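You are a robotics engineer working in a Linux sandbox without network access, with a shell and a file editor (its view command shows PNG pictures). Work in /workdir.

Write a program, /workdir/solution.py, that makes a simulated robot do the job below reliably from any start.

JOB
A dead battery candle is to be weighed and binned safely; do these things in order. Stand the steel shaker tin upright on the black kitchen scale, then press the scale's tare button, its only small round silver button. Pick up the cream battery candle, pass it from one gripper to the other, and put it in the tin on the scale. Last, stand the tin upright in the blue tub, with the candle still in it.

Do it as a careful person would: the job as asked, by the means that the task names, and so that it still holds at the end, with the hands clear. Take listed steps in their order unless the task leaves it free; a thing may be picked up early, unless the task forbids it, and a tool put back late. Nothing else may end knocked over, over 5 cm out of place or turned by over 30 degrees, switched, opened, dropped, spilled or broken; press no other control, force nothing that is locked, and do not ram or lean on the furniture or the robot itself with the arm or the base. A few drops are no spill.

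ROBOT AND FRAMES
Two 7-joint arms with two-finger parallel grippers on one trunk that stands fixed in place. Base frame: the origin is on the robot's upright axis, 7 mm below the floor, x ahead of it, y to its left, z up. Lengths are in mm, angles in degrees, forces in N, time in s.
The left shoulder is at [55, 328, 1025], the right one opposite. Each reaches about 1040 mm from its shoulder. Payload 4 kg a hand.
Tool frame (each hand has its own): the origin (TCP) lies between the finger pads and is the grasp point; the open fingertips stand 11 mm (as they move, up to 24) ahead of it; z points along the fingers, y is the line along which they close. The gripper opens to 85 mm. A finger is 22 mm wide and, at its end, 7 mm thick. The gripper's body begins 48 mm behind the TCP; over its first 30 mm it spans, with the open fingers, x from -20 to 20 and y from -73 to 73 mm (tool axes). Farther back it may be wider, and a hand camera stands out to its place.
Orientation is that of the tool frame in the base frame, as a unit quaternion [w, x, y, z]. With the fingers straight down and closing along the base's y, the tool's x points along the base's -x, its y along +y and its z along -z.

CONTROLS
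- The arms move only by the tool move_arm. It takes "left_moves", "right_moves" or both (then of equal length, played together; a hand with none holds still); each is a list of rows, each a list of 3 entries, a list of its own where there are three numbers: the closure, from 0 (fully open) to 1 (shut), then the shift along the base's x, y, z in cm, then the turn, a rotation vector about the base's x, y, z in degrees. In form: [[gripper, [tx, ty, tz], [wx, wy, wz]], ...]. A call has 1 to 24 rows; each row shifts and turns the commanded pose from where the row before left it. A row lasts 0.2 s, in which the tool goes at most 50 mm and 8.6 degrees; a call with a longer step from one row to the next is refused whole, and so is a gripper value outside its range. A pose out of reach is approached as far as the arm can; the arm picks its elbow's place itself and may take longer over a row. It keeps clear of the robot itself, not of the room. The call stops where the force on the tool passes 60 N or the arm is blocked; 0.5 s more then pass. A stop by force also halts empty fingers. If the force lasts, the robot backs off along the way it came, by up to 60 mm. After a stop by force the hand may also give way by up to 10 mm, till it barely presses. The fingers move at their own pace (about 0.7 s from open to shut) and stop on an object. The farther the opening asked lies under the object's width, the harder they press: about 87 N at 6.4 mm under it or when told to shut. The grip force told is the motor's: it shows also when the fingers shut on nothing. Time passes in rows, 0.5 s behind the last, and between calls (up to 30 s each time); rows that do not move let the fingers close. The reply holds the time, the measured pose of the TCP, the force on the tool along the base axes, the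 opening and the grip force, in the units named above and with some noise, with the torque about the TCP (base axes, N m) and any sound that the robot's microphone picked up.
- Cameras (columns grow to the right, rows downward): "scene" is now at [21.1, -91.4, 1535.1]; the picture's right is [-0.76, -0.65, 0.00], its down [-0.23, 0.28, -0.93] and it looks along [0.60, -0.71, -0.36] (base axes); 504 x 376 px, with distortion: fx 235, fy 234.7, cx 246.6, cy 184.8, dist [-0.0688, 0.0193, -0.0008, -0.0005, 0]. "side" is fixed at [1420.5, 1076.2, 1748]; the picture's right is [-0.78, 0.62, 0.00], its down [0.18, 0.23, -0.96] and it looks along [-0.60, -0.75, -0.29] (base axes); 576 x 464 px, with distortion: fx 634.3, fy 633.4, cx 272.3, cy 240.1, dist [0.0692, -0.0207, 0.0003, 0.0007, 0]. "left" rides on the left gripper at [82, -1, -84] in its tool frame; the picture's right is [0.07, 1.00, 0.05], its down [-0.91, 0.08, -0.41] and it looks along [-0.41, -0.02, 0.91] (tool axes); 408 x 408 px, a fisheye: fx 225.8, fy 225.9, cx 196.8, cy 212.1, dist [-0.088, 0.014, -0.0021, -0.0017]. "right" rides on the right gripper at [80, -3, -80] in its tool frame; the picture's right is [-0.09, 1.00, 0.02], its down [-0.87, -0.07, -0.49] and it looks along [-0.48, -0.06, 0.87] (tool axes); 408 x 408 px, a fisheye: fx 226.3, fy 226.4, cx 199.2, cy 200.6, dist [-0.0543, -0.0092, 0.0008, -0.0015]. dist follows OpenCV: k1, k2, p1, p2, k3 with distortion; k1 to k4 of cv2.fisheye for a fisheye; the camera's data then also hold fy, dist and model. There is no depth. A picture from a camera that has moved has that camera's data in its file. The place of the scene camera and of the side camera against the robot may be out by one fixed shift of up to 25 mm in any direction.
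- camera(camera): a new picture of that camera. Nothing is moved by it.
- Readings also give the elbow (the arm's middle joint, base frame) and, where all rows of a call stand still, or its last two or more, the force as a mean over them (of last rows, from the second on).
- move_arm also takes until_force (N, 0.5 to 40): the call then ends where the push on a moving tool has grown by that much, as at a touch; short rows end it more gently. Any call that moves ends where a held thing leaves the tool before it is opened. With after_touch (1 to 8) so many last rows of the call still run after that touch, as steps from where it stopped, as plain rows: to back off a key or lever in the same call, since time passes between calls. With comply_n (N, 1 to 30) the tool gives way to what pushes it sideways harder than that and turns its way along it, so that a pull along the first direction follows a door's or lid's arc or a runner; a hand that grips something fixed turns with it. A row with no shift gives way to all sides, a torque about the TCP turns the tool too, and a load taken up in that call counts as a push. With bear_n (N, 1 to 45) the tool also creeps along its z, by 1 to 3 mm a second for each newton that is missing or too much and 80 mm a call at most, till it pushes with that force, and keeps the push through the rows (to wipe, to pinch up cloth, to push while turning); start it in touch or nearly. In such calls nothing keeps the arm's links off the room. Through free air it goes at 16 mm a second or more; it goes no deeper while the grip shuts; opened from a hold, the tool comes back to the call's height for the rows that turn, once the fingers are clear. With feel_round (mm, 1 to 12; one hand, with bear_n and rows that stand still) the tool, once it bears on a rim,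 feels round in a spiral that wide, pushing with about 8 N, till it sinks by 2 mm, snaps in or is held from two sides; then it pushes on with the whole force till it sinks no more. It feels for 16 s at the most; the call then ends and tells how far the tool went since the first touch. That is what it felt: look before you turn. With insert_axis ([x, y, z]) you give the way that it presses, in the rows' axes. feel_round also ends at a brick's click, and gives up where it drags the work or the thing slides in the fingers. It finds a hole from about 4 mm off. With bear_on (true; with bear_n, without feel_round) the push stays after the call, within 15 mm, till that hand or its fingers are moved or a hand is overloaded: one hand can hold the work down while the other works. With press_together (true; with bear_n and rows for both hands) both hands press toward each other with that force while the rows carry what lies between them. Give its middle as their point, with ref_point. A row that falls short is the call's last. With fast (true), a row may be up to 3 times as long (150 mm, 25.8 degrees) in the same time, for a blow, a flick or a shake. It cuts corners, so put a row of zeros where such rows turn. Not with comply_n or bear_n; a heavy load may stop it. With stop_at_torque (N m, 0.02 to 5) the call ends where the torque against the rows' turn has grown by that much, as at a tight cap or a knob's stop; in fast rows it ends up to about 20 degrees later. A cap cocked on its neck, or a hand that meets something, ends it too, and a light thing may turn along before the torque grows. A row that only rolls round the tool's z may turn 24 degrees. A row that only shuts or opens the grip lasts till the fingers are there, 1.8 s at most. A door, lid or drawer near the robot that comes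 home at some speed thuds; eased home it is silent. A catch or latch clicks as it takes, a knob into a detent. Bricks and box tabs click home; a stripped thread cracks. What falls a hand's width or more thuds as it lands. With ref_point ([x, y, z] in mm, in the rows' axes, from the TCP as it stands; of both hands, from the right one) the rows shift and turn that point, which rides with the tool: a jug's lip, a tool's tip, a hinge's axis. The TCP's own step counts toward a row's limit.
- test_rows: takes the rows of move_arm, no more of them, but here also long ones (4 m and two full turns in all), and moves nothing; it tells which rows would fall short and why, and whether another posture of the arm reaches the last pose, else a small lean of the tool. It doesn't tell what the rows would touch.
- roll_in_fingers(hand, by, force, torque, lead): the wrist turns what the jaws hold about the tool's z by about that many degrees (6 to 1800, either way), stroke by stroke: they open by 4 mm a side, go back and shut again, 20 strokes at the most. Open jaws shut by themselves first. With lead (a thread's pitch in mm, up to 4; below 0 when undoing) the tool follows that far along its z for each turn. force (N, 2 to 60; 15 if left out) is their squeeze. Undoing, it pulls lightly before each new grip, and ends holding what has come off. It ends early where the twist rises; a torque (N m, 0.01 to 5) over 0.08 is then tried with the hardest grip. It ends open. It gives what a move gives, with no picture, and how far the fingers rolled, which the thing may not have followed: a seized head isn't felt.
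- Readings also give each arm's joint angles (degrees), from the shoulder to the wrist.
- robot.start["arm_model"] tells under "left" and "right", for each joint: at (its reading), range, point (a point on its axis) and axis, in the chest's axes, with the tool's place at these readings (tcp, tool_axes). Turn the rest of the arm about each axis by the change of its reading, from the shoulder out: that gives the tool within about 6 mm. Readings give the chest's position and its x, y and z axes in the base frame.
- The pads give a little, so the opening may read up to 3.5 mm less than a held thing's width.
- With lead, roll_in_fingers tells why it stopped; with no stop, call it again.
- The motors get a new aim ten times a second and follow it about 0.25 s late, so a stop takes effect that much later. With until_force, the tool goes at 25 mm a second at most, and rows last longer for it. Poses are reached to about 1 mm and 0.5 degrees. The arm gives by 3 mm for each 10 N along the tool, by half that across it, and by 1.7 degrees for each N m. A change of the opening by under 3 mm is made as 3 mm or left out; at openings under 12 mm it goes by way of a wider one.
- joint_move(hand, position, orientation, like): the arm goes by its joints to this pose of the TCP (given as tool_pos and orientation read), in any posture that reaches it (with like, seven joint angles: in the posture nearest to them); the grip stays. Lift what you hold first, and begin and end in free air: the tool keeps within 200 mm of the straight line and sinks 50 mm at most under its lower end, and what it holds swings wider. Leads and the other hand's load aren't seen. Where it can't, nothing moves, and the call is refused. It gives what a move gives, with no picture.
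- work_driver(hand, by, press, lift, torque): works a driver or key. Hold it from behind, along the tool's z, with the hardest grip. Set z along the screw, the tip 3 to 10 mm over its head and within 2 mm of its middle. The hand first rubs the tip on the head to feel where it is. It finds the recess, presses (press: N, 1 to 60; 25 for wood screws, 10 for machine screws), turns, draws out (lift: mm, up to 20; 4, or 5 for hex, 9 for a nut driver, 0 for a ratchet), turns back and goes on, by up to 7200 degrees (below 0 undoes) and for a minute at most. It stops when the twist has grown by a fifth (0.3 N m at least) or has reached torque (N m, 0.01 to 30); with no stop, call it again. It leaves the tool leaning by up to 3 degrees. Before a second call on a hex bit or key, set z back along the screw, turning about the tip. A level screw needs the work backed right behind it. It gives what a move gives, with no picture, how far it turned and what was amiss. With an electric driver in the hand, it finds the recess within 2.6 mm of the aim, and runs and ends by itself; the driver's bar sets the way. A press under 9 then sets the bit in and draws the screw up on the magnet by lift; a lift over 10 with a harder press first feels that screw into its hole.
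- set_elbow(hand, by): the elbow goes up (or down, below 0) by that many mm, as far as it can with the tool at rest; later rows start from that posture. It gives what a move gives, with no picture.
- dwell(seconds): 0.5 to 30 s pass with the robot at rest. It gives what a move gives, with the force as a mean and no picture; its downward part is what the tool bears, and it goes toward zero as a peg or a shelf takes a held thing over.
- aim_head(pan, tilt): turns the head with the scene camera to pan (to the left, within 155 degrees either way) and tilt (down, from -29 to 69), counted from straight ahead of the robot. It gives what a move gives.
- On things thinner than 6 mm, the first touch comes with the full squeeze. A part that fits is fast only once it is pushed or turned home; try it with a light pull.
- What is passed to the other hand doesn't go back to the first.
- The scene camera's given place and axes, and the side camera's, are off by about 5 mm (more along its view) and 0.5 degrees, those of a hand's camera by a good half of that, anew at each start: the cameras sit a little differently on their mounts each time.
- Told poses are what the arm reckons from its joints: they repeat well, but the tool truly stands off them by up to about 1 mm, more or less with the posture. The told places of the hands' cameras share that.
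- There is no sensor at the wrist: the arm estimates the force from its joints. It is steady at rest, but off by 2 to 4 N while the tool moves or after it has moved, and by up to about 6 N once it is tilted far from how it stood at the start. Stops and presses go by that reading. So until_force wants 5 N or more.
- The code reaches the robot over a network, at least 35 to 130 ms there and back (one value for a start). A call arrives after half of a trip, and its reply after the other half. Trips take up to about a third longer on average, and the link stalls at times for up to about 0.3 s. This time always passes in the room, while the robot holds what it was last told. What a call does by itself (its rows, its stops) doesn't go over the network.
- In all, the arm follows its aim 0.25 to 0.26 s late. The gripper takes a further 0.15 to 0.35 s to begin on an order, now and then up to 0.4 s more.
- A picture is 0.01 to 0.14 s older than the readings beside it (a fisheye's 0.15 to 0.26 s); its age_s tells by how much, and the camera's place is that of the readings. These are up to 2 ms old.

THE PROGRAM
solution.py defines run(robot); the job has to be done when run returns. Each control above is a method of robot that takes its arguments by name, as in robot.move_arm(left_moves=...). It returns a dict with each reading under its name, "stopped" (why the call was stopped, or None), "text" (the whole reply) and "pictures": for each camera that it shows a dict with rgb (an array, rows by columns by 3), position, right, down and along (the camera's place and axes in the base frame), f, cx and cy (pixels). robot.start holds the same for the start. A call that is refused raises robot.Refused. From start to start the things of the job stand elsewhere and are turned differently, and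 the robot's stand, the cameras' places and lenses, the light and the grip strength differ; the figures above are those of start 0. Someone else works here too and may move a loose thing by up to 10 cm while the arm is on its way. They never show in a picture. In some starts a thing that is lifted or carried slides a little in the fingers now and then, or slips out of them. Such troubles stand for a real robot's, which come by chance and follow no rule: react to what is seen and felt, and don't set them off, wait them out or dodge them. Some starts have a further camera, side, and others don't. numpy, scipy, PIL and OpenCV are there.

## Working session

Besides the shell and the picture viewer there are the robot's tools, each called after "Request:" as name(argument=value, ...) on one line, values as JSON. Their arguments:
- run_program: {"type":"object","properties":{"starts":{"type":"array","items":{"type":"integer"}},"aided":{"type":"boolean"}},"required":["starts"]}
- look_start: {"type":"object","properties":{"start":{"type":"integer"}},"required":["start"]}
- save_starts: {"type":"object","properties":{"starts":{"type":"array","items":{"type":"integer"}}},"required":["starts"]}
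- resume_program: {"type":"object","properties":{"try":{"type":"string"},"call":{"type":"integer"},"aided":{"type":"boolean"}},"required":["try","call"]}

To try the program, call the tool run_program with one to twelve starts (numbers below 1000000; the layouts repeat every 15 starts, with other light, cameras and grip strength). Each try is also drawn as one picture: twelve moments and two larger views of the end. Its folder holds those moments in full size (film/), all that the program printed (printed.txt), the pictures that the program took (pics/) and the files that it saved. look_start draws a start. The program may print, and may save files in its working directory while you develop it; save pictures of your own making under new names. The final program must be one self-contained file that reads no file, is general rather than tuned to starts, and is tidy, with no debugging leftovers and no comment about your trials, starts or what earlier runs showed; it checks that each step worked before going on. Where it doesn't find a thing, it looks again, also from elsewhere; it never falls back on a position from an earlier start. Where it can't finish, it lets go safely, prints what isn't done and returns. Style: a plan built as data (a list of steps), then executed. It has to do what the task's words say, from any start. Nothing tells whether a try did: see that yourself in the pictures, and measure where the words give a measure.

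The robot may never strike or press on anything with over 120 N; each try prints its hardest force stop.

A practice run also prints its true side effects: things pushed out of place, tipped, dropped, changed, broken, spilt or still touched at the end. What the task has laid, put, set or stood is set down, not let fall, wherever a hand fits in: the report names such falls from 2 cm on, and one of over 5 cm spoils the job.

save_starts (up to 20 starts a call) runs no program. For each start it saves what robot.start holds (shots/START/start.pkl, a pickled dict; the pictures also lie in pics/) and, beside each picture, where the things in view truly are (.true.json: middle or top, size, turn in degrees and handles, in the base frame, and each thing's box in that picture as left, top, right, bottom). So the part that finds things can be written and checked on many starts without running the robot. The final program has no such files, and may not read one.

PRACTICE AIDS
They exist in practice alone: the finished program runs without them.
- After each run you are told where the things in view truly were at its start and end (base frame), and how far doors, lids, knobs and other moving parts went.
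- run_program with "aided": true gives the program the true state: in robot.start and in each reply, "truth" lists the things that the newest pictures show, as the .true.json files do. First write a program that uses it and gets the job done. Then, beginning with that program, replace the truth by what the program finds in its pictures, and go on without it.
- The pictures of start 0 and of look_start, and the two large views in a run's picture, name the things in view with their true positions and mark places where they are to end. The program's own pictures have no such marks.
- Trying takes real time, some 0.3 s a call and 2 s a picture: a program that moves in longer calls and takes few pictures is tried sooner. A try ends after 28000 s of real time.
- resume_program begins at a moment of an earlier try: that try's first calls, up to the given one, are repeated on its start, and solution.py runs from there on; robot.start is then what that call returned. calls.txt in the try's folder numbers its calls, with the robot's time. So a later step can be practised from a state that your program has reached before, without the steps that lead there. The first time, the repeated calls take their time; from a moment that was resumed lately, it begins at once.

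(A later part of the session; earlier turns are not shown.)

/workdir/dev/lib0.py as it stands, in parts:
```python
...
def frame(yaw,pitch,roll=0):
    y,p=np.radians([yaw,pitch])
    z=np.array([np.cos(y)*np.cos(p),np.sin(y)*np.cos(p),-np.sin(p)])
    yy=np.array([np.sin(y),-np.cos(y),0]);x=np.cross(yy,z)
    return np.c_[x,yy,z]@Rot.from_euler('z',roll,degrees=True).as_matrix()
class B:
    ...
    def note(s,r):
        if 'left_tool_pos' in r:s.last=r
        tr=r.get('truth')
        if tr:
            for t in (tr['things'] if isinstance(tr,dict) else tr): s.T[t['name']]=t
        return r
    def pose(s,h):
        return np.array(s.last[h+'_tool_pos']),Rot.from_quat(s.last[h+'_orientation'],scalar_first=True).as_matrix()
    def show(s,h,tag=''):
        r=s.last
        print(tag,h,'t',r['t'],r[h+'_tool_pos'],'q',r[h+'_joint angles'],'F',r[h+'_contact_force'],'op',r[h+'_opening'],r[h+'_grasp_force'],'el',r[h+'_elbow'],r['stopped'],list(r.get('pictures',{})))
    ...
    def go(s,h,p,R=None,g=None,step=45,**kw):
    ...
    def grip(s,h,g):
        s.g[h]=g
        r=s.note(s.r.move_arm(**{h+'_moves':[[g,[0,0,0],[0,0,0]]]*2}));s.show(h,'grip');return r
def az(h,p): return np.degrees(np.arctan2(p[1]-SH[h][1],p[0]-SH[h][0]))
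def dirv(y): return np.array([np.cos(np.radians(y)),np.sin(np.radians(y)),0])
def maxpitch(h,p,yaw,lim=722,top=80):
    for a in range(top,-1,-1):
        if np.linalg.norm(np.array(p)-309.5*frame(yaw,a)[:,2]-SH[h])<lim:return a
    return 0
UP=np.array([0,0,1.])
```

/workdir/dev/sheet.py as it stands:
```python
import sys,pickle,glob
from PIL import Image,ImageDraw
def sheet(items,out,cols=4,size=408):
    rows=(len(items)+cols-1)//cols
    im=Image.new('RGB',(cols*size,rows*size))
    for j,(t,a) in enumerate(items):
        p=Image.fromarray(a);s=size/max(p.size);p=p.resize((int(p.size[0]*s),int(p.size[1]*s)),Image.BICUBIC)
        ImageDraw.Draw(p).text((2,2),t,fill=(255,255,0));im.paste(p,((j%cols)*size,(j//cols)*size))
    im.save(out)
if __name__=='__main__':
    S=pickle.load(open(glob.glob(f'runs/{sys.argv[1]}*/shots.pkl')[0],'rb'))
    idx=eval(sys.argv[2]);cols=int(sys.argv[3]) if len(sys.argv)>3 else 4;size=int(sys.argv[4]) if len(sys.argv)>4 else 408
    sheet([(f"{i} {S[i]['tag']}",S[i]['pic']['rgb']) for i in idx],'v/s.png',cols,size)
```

```bash
cd /workdir && cut -c1-200 runs/004_start6/printed.txt | grep -v '^left_\|^right_\|^chest' | sed -n '19,52p'; python3 dev/sheet.py 004 "[1,2,3,4,6,7,9,10,13,15,16,17]"; cp v/s.png v/s1.png;  python3 dev/sheet.py 004 "[18,19,20,21,23,24,28,29,32,33,34,35]"; python3 -c "
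import pickle
S=pickle.load(open('runs/004_start6/shots.pkl','rb'))
seen={}
for s in S:
    for t in s['truth']: seen[t['name']]=t
for t in seen.values():print(t)
"
```

```text
go 1.7s right t 27.9 [820.8, -358.4, 1191.5] q [-3.9, 24.8, -2.3, 84.9, 23.1, 1.2, -22.1] F [-1.6, 0.7, -2.6] op 85.2 0.1 el [234.9, -346.9, 1407.0] None []
    err [-0.3  0.2  2.3] [ 0.1  0.2 -0.3]
PIC 7 tin near [('small sha', [911.0, -362.0, 1153.0], 0), ('kitchen s', [873.0, -138.0, 1104.0], -0.0), ('battery c', [950.0, 386.0, 1126.0], 0)]
go 0.7s right t 28.8 [840.3, -359.6, 1184.2] q [-2.6, 27.6, -0.7, 81.7, 22.7, 1.5, -22.4] F [-0.8, 1.1, -1.8] op 85.2 0.1 el [254.1, -344.0, 1397.9] None []
    err [-0.7 -0.2  0. ] [0.1 0.3 0.3]
PIC 8 tin near2 [('small sha', [911.0, -362.0, 1153.0], 0), ('kitchen s', [873.0, -138.0, 1104.0], -0.0), ('battery c', [950.0, 386.0, 1126.0], 0)]
go 1.5s right t 30.5 [910.8, -361.8, 1168.5] q [-4.6, 38.0, -4.8, 66.6, 22.7, 6.7, -20.3] F [-2.4, 0.8, -1.3] op 85.2 0.0 el [317.0, -356.1, 1356.9] None []
    err [-0.2  0.2 -0.7] [-0.1 -0.1  0.1]
PIC 9 tin around [('small sha', [911.0, -362.0, 1153.0], 0), ('kitchen s', [873.0, -138.0, 1104.0], -0.0), ('battery c', [950.0, 386.0, 1126.0], 0)]
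grip right t 33.4 [910.8, -361.5, 1168.3] q [-4.4, 38.0, -4.5, 66.6, 22.6, 6.6, -20.4] F [-2.6, 0.3, -1.2] op 74.7 79.8 el [318.0, -355.1, 1356.9] None []
PIC 10 tin gripped [('small sha', [912.0, -361.0, 1153.0], 0), ('kitchen s', [873.0, -138.0, 1104.0], -0.0), ('battery c', [950.0, 386.0, 1126.0], 0)]
go 1.6s right t 34.6 [911.2, -362.7, 1193.7] q [-7.6, 37.7, -11.0, 63.0, 29.9, 11.7, -24.2] F [-1.7, 0.9, -3.3] op 74.7 80.2 el [312.9, -369.1, 1358.0] None []
    err [ 0.2 -0.7 -0.5] [0. 0. 0.]
PIC 11 tin lifted [('small sha', [913.0, -362.0, 1178.0], 0), ('kitchen s', [873.0, -138.0, 1104.0], -0.0), ('battery c', [950.0, 386.0, 1126.0], 0)]
go 1.5s right t 35.9 [861.1, -360.1, 1204.4] q [-6.5, 29.9, -7.5, 74.4, 29.4, 7.5, -26.5] F [-1.3, 0.6, -2.8] op 74.7 80.8 el [266.9, -359.1, 1390.1] None []
    err [0.1 0.  0.2] [0. 0. 0.]
go 4.3s right t 39.5 [978.4, -103.2, 1204.5] q [9.7, 57.1, -21.9, 23.3, 26.3, 32.5, -8.4] F [-1.3, -0.9, -3.7] op 74.7 80.7 el [407.9, -275.9, 1254.8] None []
    err [-0.   0.4  0.3] [-0.2 -0.4  0. ]
PIC 12 tin over [('small sha', [979.0, -103.0, 1189.0], 1), ('kitchen s', [873.0, -138.0, 1104.0], -0.0), ('battery c', [950.0, 386.0, 1126.0], 0)]
go 2.0s right t 41.1 [977.8, -103.1, 1187.7] q [9.1, 55.8, -20.2, 29.8, 27.0, 26.9, -11.1] F [-2.0, 2.5, 2.0] op 74.7 80.6 el [403.9, -280.8, 1262.9] None []
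    err [-0.6  0.5  6.5] [-0.   0.6 -0.1]
PIC 13 tin down [('small sha', [979.0, -102.0, 1172.0], 0), ('kitchen s', [873.0, -138.0, 1104.0], -0.0), ('battery c', [950.0, 386.0, 1126.0], 0)]
grip right t 42.8 [977.7, -103.4, 1187.6] q [9.1, 55.8, -20.1, 29.8, 27.0, 27.0, -11.1] F [-2.6, 1.4, -2.1] op 85.2 0.1 el [403.0, -280.9, 1263.0] None []
PIC 14 tin open [('small sha', [978.0, -103.0, 1172.0], 0), ('kitchen s', [873.0, -138.0, 1104.0], -0.0), ('battery c', [950.0, 386.0, 1126.0], 0)]
go 2.3s right t 44.6 [887.9, -126.0, 1217.9] q [6.5, 37.7, -15.0, 58.8, 27.1, 16.5, -19.5] F [-2.2, 0.6, -1.2] op 85.2 0.0 el [315.1, -306.0, 1358.9] None []
    err [ 0.1 -0.1 -7.1] [-0.1 -0.5 -0.1]
PIC 15 tin left [('small sha', [978.0, -103.0, 1172.0], 0), ('kitchen s', [873.0, -138.0, 1104.0], -0.0), ('battery c', [950.0, 386.0, 1126.0], 0)]
pitch 47
go 1.8s right t 46.1 [817.1, -151.3, 1180.1] q [4.5, 39.1, -23.3, 43.5, 20.4, 56.7, -8.5] F [-1.6, 0.6, -2.3] op 85.2 0.0 el [323.1, -315.0, 1353.0] None []
    err [0.9 0.1 0. ] [-0.2  0.1 -0.1]
PIC 16 button open [('small sha', [978.0, -103.0, 1172.0], 0), ('kitchen s', [873.0, -138.0, 1104.0], -0.0), ('battery c', [950.0, 386.0, 1126.0], 0)]
grip right t 47.9 [817.0, -151.1, 1180.8] q [4.6, 39.1, -23.2, 43.3, 20.4, 56.9, -8.5] F [-1.7, -0.3, -1.3] op 0.0 66.2 el [323.1, -315.0, 1353.0] None []
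go 1.3s right t 48.9 [864.5, -139.9, 1149.0] q [7.6, 48.4, -21.9, 30.8, 21.0, 59.6, -6.3] F [-1.2, 0.6, -1.5] op 0.0 66.1 el [371.0, -293.8, 1306.1] None []
    err [-0.4  0.  -1.1] [-0.1 -0.   0. ]
{'name': 'small shaker tin', 'centre': [978.0, -103.0, 1172.0], 'size': [83.0, 83.0, 139.0], 'yaw': -36.0, 'tilt': 0, 'foot_top_z': [1103.0, 1241.0]}
{'name': 'kitchen scale pan', 'top': [993.0, -100.0, 1103.0], 'size': [156.0, 149.0], 'yaw': -100.0}
{'name': 'kitchen scale tare button', 'centre': [873.0, -138.0, 1104.0], 'handles': [[873.0, -138.0, 1105.0]], 'moves': 'slides', 'axis': [0.0, 0.0, -1.0], 'now': -0.0, 'shut_open': [0.0, 2.0]}
{'name': 'battery candle', 'centre': [649.0, -2.0, 1186.0], 'size': [45.0, 45.0, 85.0], 'yaw': -166.0, 'tilt': 0, 'foot_top_z': [1143.0, 1228.0]}
{'name': 'blue tub', 'top': [930.0, -603.0, 1088.0], 'size': [158.0, 243.0], 'yaw': 9.0}
{'name': 'kitchen scale', 'centre': [974.0, -97.0, 1093.0], 'size': [181.0, 235.0, 19.0], 'yaw': -100.0, 'tilt': 0, 'foot_top_z': [1083.0, 1103.0]}
{'name': 'bitters bottle', 'centre': [1267.0, 122.0, 1163.0], 'size': [45.0, 45.0, 160.0], 'yaw': -47.0, 'tilt': 0, 'foot_top_z': [1083.0, 1243.0]}
{'name': 'syrup bottle', 'centre': [1206.0, -363.0, 1217.0], 'size': [75.0, 75.0, 267.0], 'yaw': -38.0, 'tilt': 0, 'foot_top_z': [1083.0, 1350.0]}
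{'name': 'first candle button', 'centre': [646.0, 9.0, 1205.0], 'handles': [[646.0, 9.0, 1209.0]], 'moves': 'slides', 'axis': [0.0, 0.0, -1.0], 'now': -0.0, 'shut_open': [0.0, 3.0]}
{'name': 'three sided menu stand', 'centre': [1205.0, 375.0, 1193.0], 'size': [115.0, 99.0, 219.0], 'yaw': -17.0, 'tilt': 0, 'foot_top_z': [1083.0, 1302.0]}
```

View /workdir/v/s1.png

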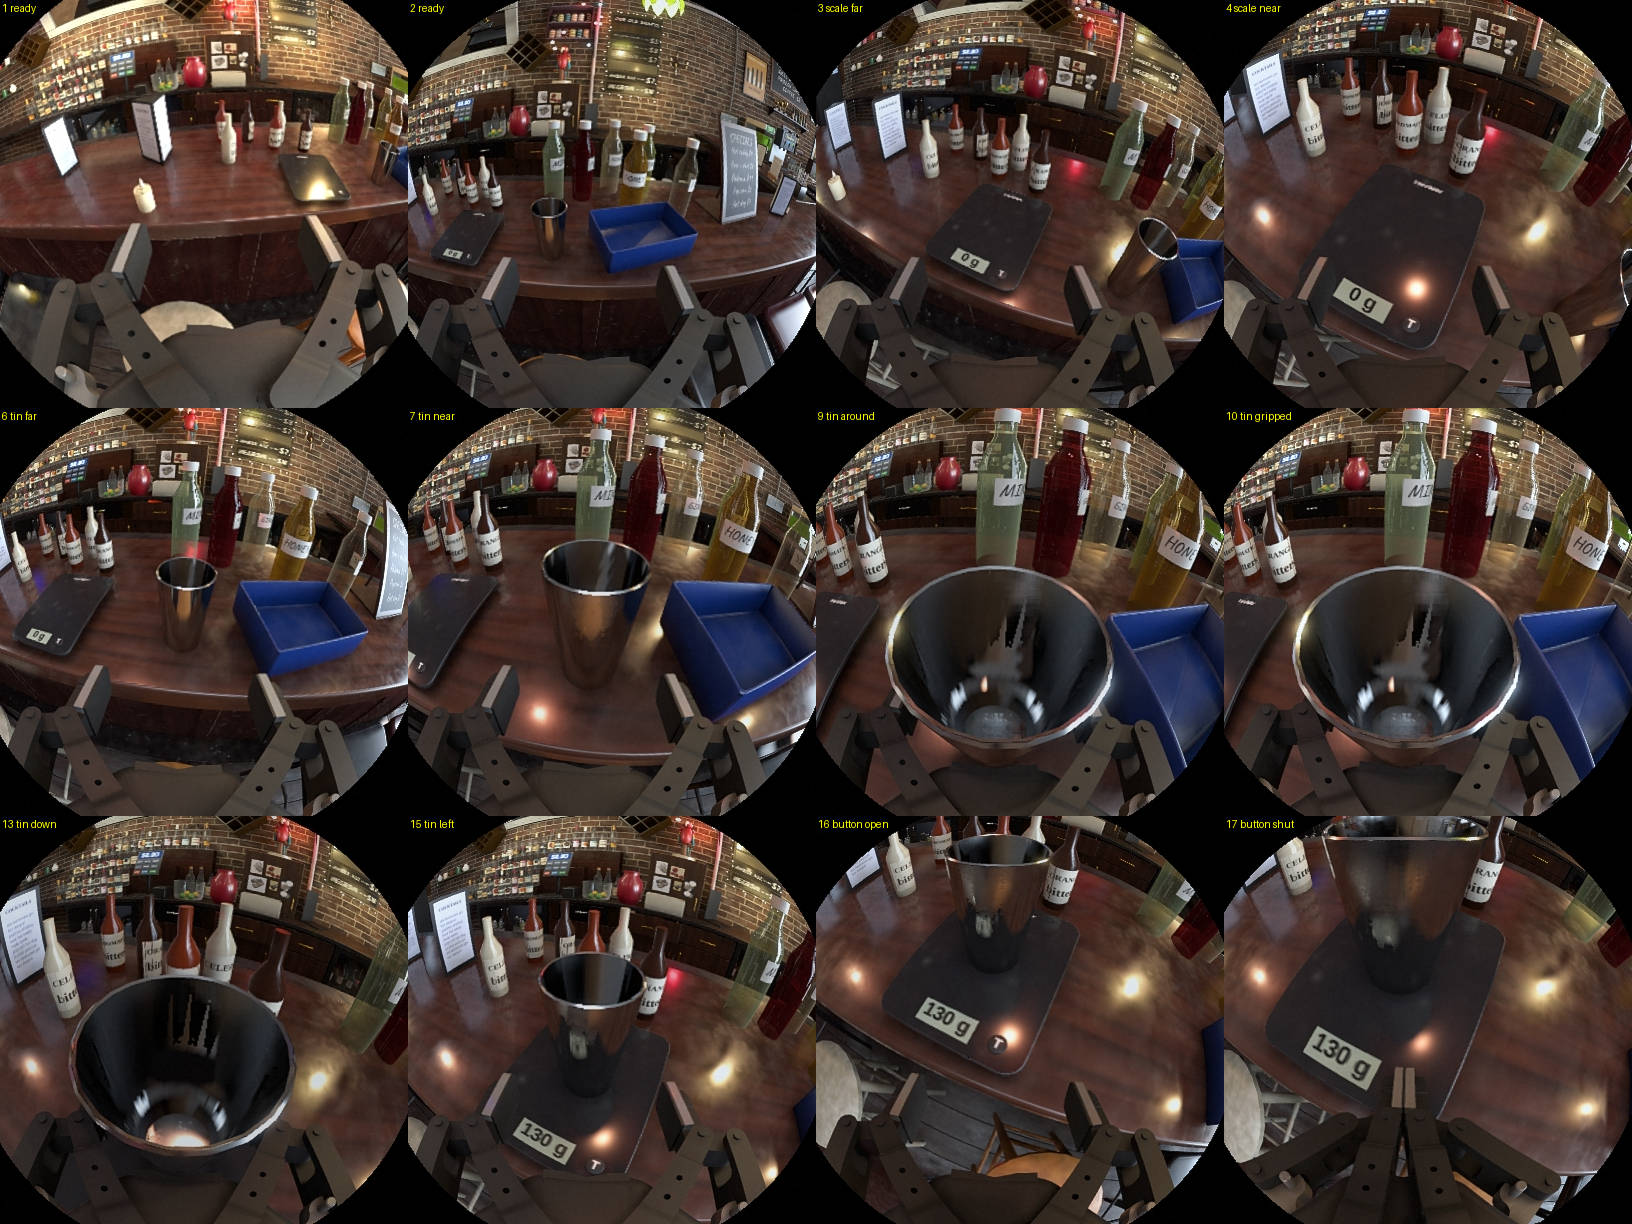

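View /workdir/v/s.png

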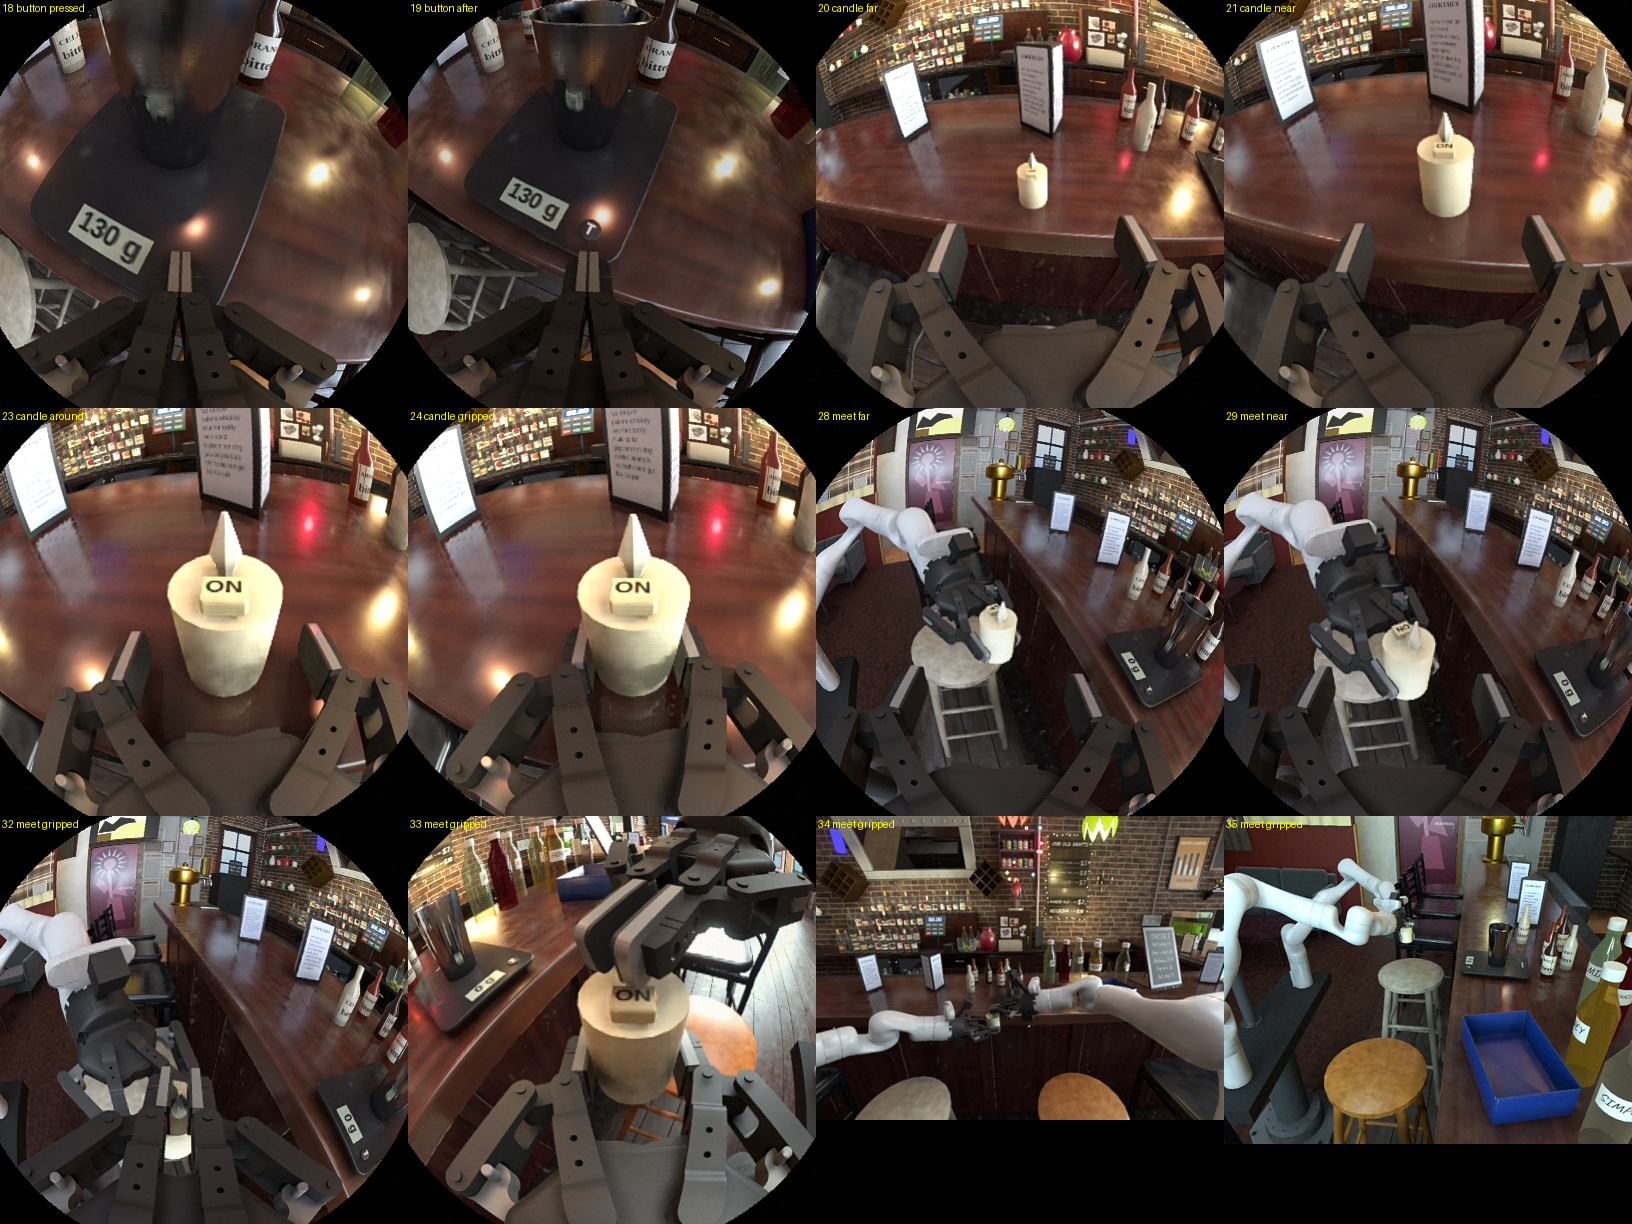

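```bash
cd /workdir && grep -n -B3 -A22 'button pressed' runs/004_start6/printed.txt | cut -c1-200 | grep -v left_; cat > dev/aided2.py <<'E'
def run(robot):
    b=B(robot);shots=[]
    def pic(c,tag):
        r=b.note(robot.camera(camera=c));shots.append(dict(tag=tag,cam=c,pic=r['pictures'][c],truth=r['truth'],read={k:v for k,v in b.last.items() if k not in('pictures','truth','text')}))
        print('PIC',len(shots)-1,tag,[(t['name'][:9],t['centre'],t.get('tilt',t.get('now'))) for t in r['truth'] if t['name'] in('small shaker tin','battery candle')])
    def C(n): t=b.T[n];return np.array(t.get('centre',t.get('top')))
    try:
        pic('right','x')
        b.grip('left',0);p,R=b.pose('left');b.go('left',p-R[:,2]*100,step=20);pic('left','passed')
        b.go('left',[550,350,1350],frame(0,10))
        h='right'
        tin=C('small shaker tin');tin[2]=b.T['small shaker tin']['foot_top_z'][1];yt=az(h,tin)
        p,R=b.pose(h);c=C('battery candle');c[2]=b.T['battery candle']['foot_top_z'][0];off=R.T@(c-p)
        R=frame(yt,16)
        b.go(h,tin+UP*12-dirv(yt)*150-R@off,R,step=25);pic(h,'carry')
        b.go(h,tin+UP*12-frame(yt,8)@off,frame(yt,8),step=20);pic(h,'over')
        b.go(h,tin-UP*80-R@off,R,step=8,until_force=6);pic(h,'in')
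        b.note(robot.dwell(seconds=1));b.show(h,'dwell')
        r=b.grip(h,.6);print(r['text']);pic(h,'let go')
        p,R=b.pose(h);b.go(h,p+UP*20-dirv(yt)*100,step=20,g=0.6)
        b.note(robot.dwell(seconds=1));b.show(h,'dwell');b.grip(h,0);pic(h,'after')
        def move_tin(goal,pm,lift):
            pic(h,'pre');t=b.T['small shaker tin'];H=t['size'][2];c=C('small shaker tin');c[2]=t['foot_top_z'][0]+.68*H
            y=az(h,c);g=goal+UP*.68*H;yg=az(h,g)
            a=min(pm,maxpitch(h,c+UP*15,y,728),maxpitch(h,g+UP*lift,yg,728));print('pitch',a)
            b.go(h,c-dirv(y)*70+UP*15,frame(y,a));pic(h,'tin near2')
            b.go(h,c,step=15);pic(h,'tin around')
            b.grip(h,1);pic(h,'tin gripped')
            b.go(h,c+UP*15,step=10);pic(h,'tin lifted')
            m=c-dirv(y)*80;m[2]=g[2]+lift
            b.go(h,m,step=20)
            b.go(h,g+UP*lift,frame(yg,a),step=20);pic(h,'tin over')
            b.go(h,g-UP*8,step=8,until_force=8);pic(h,'tin down');pic('side','tin down')
            b.grip(h,0);pic(h,'tin open')
            b.go(h,g-dirv(yg)*70+UP*60,step=20);pic(h,'tin left')
        pic('side','x');pic('scene','x')
        move_tin(np.array([930,-603,1088.]),30,85)
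    finally:
        pickle.dump(shots,open('shots.pkl','wb'))
E
cat dev/lib0.py dev/aided2.py > solution.py
```

```text
53-PIC 17 button shut [('small sha', [978.0, -103.0, 1172.0], 0), ('kitchen s', [873.0, -138.0, 1104.0], -0.0), ('battery c', [950.0, 386.0, 1126.0], 0)]
54-go 3.6s right t 51.4 [864.6, -140.2, 1128.9] q [6.8, 47.3, -21.5, 37.1, 21.3, 54.2, -7.8] F [0.3, -0.2, 4.9] op 0.0 72.7 el [366.1, -298.8, 1312.2] None []
55-    err [-0.3 -0.3  6.8] [0.1 0.4 0. ]
56:PIC 18 button pressed [('small sha', [978.0, -103.0, 1172.0], 0), ('kitchen s', [873.0, -138.0, 1103.0], 1.0), ('battery c', [950.0, 386.0, 1126.0], 0)]
57-t: 51.4
66-right_tool_pos: [864.6, -140.2, 1128.9]
67-right_orientation: [-0.041, 0.923, 0.108, 0.367]
68-right_contact_force: [0.3, -0.2, 4.9]
69-right_ft_torque: [0.06, -0.27, 0.04]
70-right_opening: 0.0
71-right_grasp_force: 72.7
72-right_joint angles: [6.8, 47.3, -21.5, 37.1, 21.3, 54.2, -7.8]
73-right_elbow: [366.1, -298.8, 1312.2]
74-right joints allow a turn about the tool's z of: [180.0, -190.0]
75-chest position: [-0.2, 0.1, 1024.9]
76-chest axes: [[1.0, 0.0, 0.0002], [0.0, 1.0, 0.0], [-0.0002, 0.0, 1.0]]
77-head pan, tilt: [-8.4, 18.0]
78-heard: click
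```

Request:
resume_program(try="004_start6", call=65, aided=true)

```text
start 6: the program ran to its end; ended at 128 s after 39 calls; force stops 0; side effects: none; picture: runs/005_start6/film.png
truly, at the start (base frame, mm): small shaker tin middle [911.0, -362.0, 1153.0], turned -53.0 degrees; kitchen scale pan top [993.0, -100.0, 1103.0], turned -100.0 degrees; kitchen scale tare button middle [873.0, -138.0, 1104.0], slid to -0.0 (shut 0.0, open 2.0); battery candle middle [950.0, 386.0, 1126.0], turned -92.0 degrees; blue tub top [930.0, -603.0, 1088.0], turned 9.0 degrees
truly, at the end (base frame, mm): small shaker tin middle [931.0, -603.0, 1157.0], turned -64.0 degrees; kitchen scale pan top [993.0, -100.0, 1103.0], turned -100.0 degrees; kitchen scale tare button middle [873.0, -138.0, 1104.0], slid to -0.0 (shut 0.0, open 2.0); battery candle middle [933.0, -603.0, 1134.0], turned 111.0 degrees; blue tub top [930.0, -603.0, 1088.0], turned 9.0 degrees; first candle button middle [943.0, -599.0, 1154.0], slid to -0.0 (shut 0.0, open 3.0); blue tub middle [930.0, -603.0, 1121.0], turned 9.0 degrees; syrup bottle middle [1082.0, -610.0, 1217.0], turned -107.0 degrees; syrup bottle middle [1056.0, -777.0, 1217.0], turned -28.0 degrees; syrup bottle middle [1198.0, -464.0, 1217.0], turned -2.0 degrees; syrup bottle middle [1211.0, -688.0, 1217.0], turned -64.0 degrees; syrup bottle middle [1250.0, -574.0, 1217.0], turned -49.0 degrees; syrup bottle middle [1206.0, -363.0, 1217.0], turned -38.0 degrees
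truly, parts that move: kitchen scale tare button slides from 0 (shut) to 2 (open) mm: -0 at the start, -0 to 1 on the way, -0 at the end; first candle button slides from 0 (shut) to 3 (open) mm: -0 at the start, -0 to -0 on the way, -0 at the end
, -186.3, 1346.2] None []
    err [ 0.4 -0.   0.7] [ 0.3 -0.4  0.2]
PIC 10 tin near2 [('small sha', [948.0, -112.0, 1172.0], 0), ('battery c', [950.0, -111.0, 1149.0], 0)]
go 2.4s right t 107.5 [947.5, -112.1, 1198.1] q [27.3, 51.7, 46.3, 39.3, -58.0, 34.0, 25.1] F [-2.5, 0.7, -1.3] op 85.2 0.0 el [359.1, -183.8, 1282.2] None []
    err [-0.5 -0.1  0.6] [0. 0. 0.]
PIC 11 tin around [('small sha', [948.0, -112.0, 1172.0], 0), ('battery c', [950.0, -111.0, 1149.0], 0)]
grip right t 109.6 [947.2, -111.7, 1197.7] q [27.4, 51.7, 46.2, 39.5, -58.0, 33.8, 25.3] F [-1.9, 1.1, -2.0] op 75.9 80.7 el [359.0, -183.0, 1282.3] None []
PIC 12 tin gripped [('small sha', [948.0, -111.0, 1172.0], 0), ('battery c', [950.0, -110.0, 1149.0], 0)]
go 2.8s right t 111.4 [948.0, -111.5, 1213.5] q [26.6, 52.0, 47.5, 35.7, -56.6, 36.6, 22.0] F [-1.6, 1.2, -4.8] op 75.9 80.6 el [362.1, -186.9, 1279.8] None []
    err [0.  0.5 1. ] [0. 0. 0.]
PIC 13 tin lifted [('small sha', [949.0, -111.0, 1188.0], 0), ('battery c', [951.0, -109.0, 1165.0], 0)]
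go 3.8s right t 113.9 [871.1, -131.2, 1266.6] q [34.3, 38.3, 48.2, 53.9, -55.4, 34.8, 30.2] F [-2.3, 1.2, -3.5] op 75.9 80.7 el [283.0, -187.0, 1352.1] None []
    err [ 0.8 -0.1 -0.9] [0. 0. 0.]
go 9.0s right t 119.4 [931.4, -604.3, 1266.1] q [-9.1, 53.6, 52.7, 20.9, -56.6, 46.2, 12.8] F [-1.7, 1.6, -3.4] op 75.9 81.0 el [395.8, -392.0, 1271.0] None []
    err [ 1.4 -1.3 -1.4] [ 0.   0.2 -0.3]
PIC 14 tin over [('small sha', [933.0, -605.0, 1241.0], 1), ('battery c', [935.0, -605.0, 1218.0], 1)]
go 7.2s right t 123.7 [929.5, -603.2, 1183.2] q [-2.1, 51.5, 47.2, 44.7, -64.6, 30.7, 32.1] F [-0.8, 0.9, 3.6] op 75.9 80.7 el [392.0, -350.0, 1283.0] None []
    err [-0.5 -0.2  8.7] [0.2 0.3 0.4]
PIC 15 tin down [('small sha', [931.0, -603.0, 1157.0], 1), ('battery c', [934.0, -603.0, 1135.0], 1)]
PIC 16 tin down [('small sha', [931.0, -603.0, 1157.0], 1), ('battery c', [934.0, -603.0, 1135.0], 1)]
grip right t 126.1 [929.3, -603.0, 1183.2] q [-2.1, 51.4, 47.2, 44.6, -64.4, 30.8, 31.9] F [-1.1, 2.1, -1.4] op 85.2 0.0 el [391.0, -350.2, 1283.0] None []
PIC 17 tin open [('small sha', [931.0, -603.0, 1157.0], 0), ('battery c', [933.0, -603.0, 1134.0], 0)]
go 2.4s right t 127.9 [864.8, -581.7, 1234.2] q [3.5, 39.7, 47.1, 58.1, -61.2, 30.3, 36.6] F [-0.4, 1.8, -0.5] op 85.2 0.1 el [331.9, -321.0, 1346.1] None []
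    err [ 1.6  0.3 -8.3] [-0.1 -0.3 -0.1]
PIC 18 tin left [('small sha', [931.0, -603.0, 1157.0], 0), ('battery c', [933.0, -603.0, 1134.0], 0)]
```

```bash
cd /workdir && cut -c1-200 runs/005_start6/printed.txt | grep -v '^left_\|^right_\|^chest' | head -34; python3 dev/sheet.py 005 "[2,3,4,5,6,12,16,18]"
```

```text
PIC 0 x [('small sha', [978.0, -103.0, 1172.0], 0), ('battery c', [649.0, -2.0, 1186.0], 0)]
grip left t 81.9 [648.0, 5.9, 1163.0] q [143.7, -52.4, 101.7, 89.5, -21.6, 24.3, 78.3] F [-1.2, -5.8, 0.0] op 85.2 0.0 el [333.0, 514.2, 1286.1] None []
go 3.5s left t 83.8 [614.3, 96.6, 1188.6] q [128.4, -49.8, 95.9, 93.7, -23.1, 33.1, 79.4] F [1.0, -5.7, -0.4] op 85.2 0.1 el [267.1, 571.1, 1300.8] None []
    err [-0.9 -0.2 -0.2] [-0.1  0.1 -0.1]
PIC 1 passed [('small sha', [978.0, -103.0, 1172.0], 0), ('battery c', [646.0, 0.0, 1185.0], 0)]
go 5.4s left t 86.9 [551.2, 350.1, 1349.1] q [3.3, -17.8, 6.5, 111.9, -24.9, 6.4, 27.0] F [1.6, -7.3, -4.0] op 85.2 0.1 el [-67.1, 343.1, 1425.7] None []
    err [ 1.2  0.1 -0.9] [0.2 0.  0.1]
go 5.0s right t 89.5 [820.1, -147.9, 1337.4] q [39.1, 27.3, 46.7, 65.2, -57.0, 26.4, 38.6] F [-1.1, 0.8, -3.8] op 10.8 82.7 el [217.9, -211.1, 1397.0] None []
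    err [ 0.2 -0.7 -0.1] [-0.4 -0.   0.2]
PIC 2 carry [('small sha', [978.0, -103.0, 1172.0], 0), ('battery c', [832.0, -139.0, 1296.0], 1)]
go 3.8s right t 91.8 [954.2, -114.6, 1334.5] q [24.7, 48.9, 44.7, 32.4, -61.0, 26.9, 26.8] F [-1.9, 0.6, -2.5] op 10.8 82.9 el [353.9, -203.0, 1298.0] None []
    err [-0.  -0.6 -0.3] [ 0.1 -0.3  0.1]
PIC 3 over [('small sha', [978.0, -103.0, 1172.0], 0), ('battery c', [971.0, -105.0, 1295.0], 8)]
go 7.4s right t 96.0 [963.8, -110.8, 1249.4] q [25.5, 52.0, 45.2, 35.7, -62.2, 28.9, 28.2] F [-2.2, 0.7, 0.9] op 10.8 82.9 el [365.0, -193.0, 1279.9] None []
    err [-1.7  0.4  3.9] [-0.1  0.5 -0.2]
PIC 4 in [('small sha', [978.0, -103.0, 1172.0], 0), ('battery c', [976.0, -102.0, 1208.0], 1)]
dwell right t 97.7 [963.8, -110.8, 1249.4] q [25.5, 52.0, 45.2, 35.7, -62.2, 28.9, 28.2] F [-2.0, 0.7, 0.9] op 10.8 82.5 el [365.0, -193.0, 1279.9] None []
grip right t 99.3 [964.1, -109.8, 1249.1] q [25.5, 52.0, 45.1, 35.7, -62.3, 28.7, 28.4] F [-1.9, 1.2, 1.5] op 33.9 0.1 el [365.0, -192.0, 1280.1] None []
t: 99.3
right joints allow a turn about the tool's z of: [200.0, -190.0]
head pan, tilt: [-8.4, 18.0]
PIC 5 let go [('small sha', [978.0, -101.0, 1172.0], 1), ('battery c', [982.0, -99.0, 1150.0], 1)]
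go 3.3s right t 101.3 [867.4, -134.6, 1265.4] q [30.2, 33.3, 32.4, 65.8, -66.2, 17.1, 51.3] F [-2.1, -0.3, -1.7] op 33.9 0.1 el [265.0, -218.0, 1374.7] None []
    err [ 0.4 -0.8 -3.7] [-0.2 -0.1  0. ]
dwell right t 102.9 [867.7, -134.9, 1265.3] q [30.2, 33.3, 32.5, 65.7, -66.1, 17.2, 51.2] F [-1.9, -0.3, -2.0] op 33.9 0.0 el [265.0, -218.0, 1374.7] None []
grip right t 104.5 [867.6, -134.9, 1265.4] q [30.2, 33.3, 32.5, 65.7, -66.1, 17.2, 51.2] F [-1.8, -0.1, -2.1] op 85.2 0.0 el [265.0, -218.0, 1374.7] None []
PIC 6 after [('small sha', [948.0, -112.0, 1172.0], 0), ('battery c', [950.0, -111.0, 1149.0], 0)]
PIC 7 x [('small sha', [948.0, -112.0, 1172.0], 0), ('battery c', [950.0, -111.0, 1149.0], 0)]
PIC 8 x [('small sha', [948.0, -112.0, 1172.0], 0), ('battery c', [950.0, -111.0, 1149.0], 0)]
PIC 9 pre [('small sha', [948.0, -112.0, 1172.0], 0), ('battery c', [950.0, -111.0, 1149.0], 0)]
pitch 23
go 1.4s right t 105.8 [880.4, -128.7, 1213.2] q [33.5, 39.6, 43.0, 60.4, -60.5, 27.1, 38.5] F [-1.2, 1.6, -2.3] op 85.2 0.0 el [290.1, -186.3, 1346.2] None []
    err [ 0.4 -0.   0.7] [ 0.3 -0.4  0.2]
PIC 10 tin near2 [('small sha', [948.0, -112.0, 1172.0], 0), ('battery c', [950.0, -111.0, 1149.0], 0)]
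```

View /workdir/v/s.png

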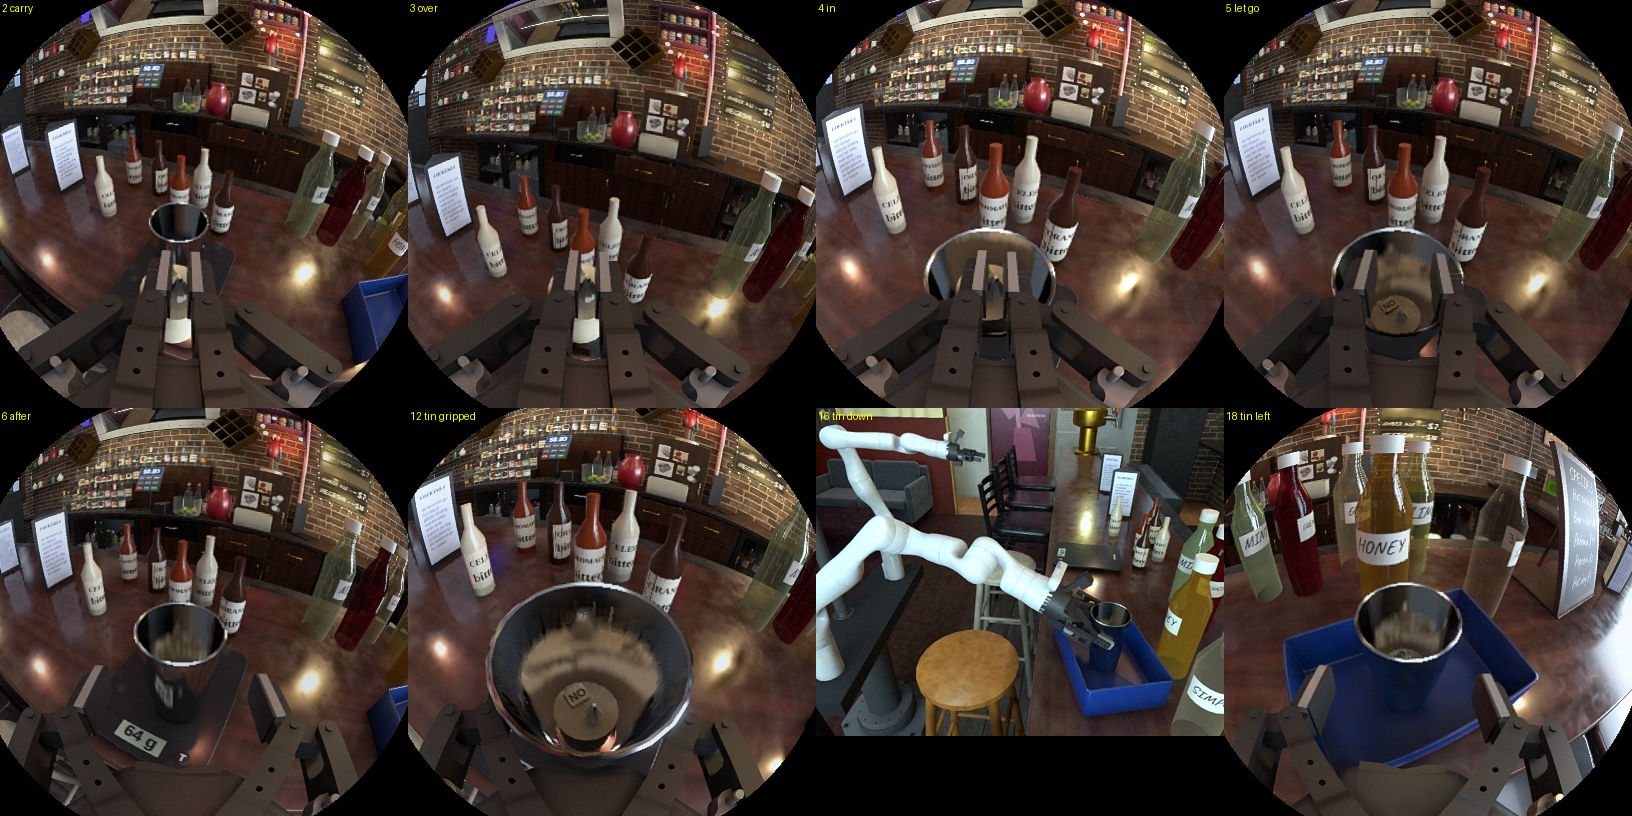

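```bash
cd /workdir && cat > dev/grip_geom.py <<'E'
import numpy as np,sys
sys.path.insert(0,'dev')
from lib0 import frame,dirv,UP
def parts(w):
    # capsules in (y,z) extruded along x; z measured from the fingertip
    dy=37-(85-w)/2;dz=np.sqrt(57.5**2-dy**2);h=w/2
    J=np.array([h+7.5,-44.5]);K=np.array([h+25.5,-51.]);S=J-[dy,dz]
    return [((h+3.7,-2),(h+3.7,-36),3.9,11),((h+9,-22),(h+10,-40),6,8),(J,K,6.5,13.5),(J,S,6,19.5),(K,(h+22,-51-48),6,13.5),((0,S[1]),(30,S[1]),14,30),((0,S[1]-30),(0,S[1]-200),40,40)]
def pts(w):
    out=[]
    for a,b,r,x in parts(w):
        a=np.array(a,float);b=np.array(b,float)
        for t in np.linspace(0,1,int(min(np.linalg.norm(b-a),60)/3)+2):
            for an in np.arange(0,6.28,.785):
                c=a+t*(b-a)+r*np.array([np.cos(an),np.sin(an)])
                for xx in(-x,0,x):
                    out+= [(xx,c[0],c[1]),(xx,-c[0],c[1])]
    return np.array(out)
def sdf(P,w):
    q=np.c_[abs(P[:,1]),P[:,2]];best=1e9
    for a,b,r,x in parts(w):
        a=np.array(a,float);b=np.array(b,float)
        t=np.clip((q-a)@(b-a)/((b-a)@(b-a)),0,1)
        d=np.linalg.norm(q-a-t[:,None]*(b-a),axis=1)-r;e=abs(P[:,0])-x
        best=np.minimum(best,np.hypot(np.maximum(d,0),np.maximum(e,0))+np.minimum(np.maximum(d,e),0))
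    return best
if __name__=='__main__':
  D=39;P={w:pts(w) for w in(D,D+18)}
  for dL,dR in((12,12),(9,9),(15,12)):
   for aR in(15,25,35,50):
    row=[]
    for sep in(70,80,90,100,110,120,140,160,180):
        RL=frame(0,15);tipL=UP*18+RL[:,2]*dL;RR=frame(sep,aR)
        for hR in np.arange(30,90,1):
            tipR=UP*hR+RR[:,2]*dR
            c=min(sdf((P[wr]@RR.T+tipR-tipL)@RL,wl).min() for wl,wr in((D,D),(D,D+18),(D+14,D)))
            if c>3:break
        row.append(int(hR-11/np.cos(np.radians(aR))))
    print(dL,dR,aR,'lower edge at axis',row)
E
python3 dev/grip_geom.py
```

```text
12 12 15 lower edge at axis [73, 62, 51, 48, 48, 49, 52, 50, 38]
12 12 25 lower edge at axis [66, 55, 44, 44, 46, 49, 52, 41, 38]
12 12 35 lower edge at axis [58, 47, 39, 42, 46, 49, 51, 42, 37]
12 12 50 lower edge at axis [45, 35, 35, 36, 42, 48, 47, 40, 33]
9 9 15 lower edge at axis [62, 61, 50, 47, 48, 49, 50, 39, 36]
9 9 25 lower edge at axis [64, 53, 42, 44, 46, 48, 50, 38, 36]
9 9 35 lower edge at axis [55, 45, 38, 41, 45, 49, 49, 37, 35]
9 9 50 lower edge at axis [40, 33, 30, 36, 42, 46, 39, 32, 30]
15 12 15 lower edge at axis [73, 62, 51, 48, 48, 50, 52, 50, 38]
15 12 25 lower edge at axis [66, 55, 44, 45, 47, 50, 52, 50, 38]
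15 12 35 lower edge at axis [58, 47, 39, 43, 46, 50, 51, 49, 37]
15 12 50 lower edge at axis [45, 35, 36, 38, 44, 48, 47, 40, 33]
```

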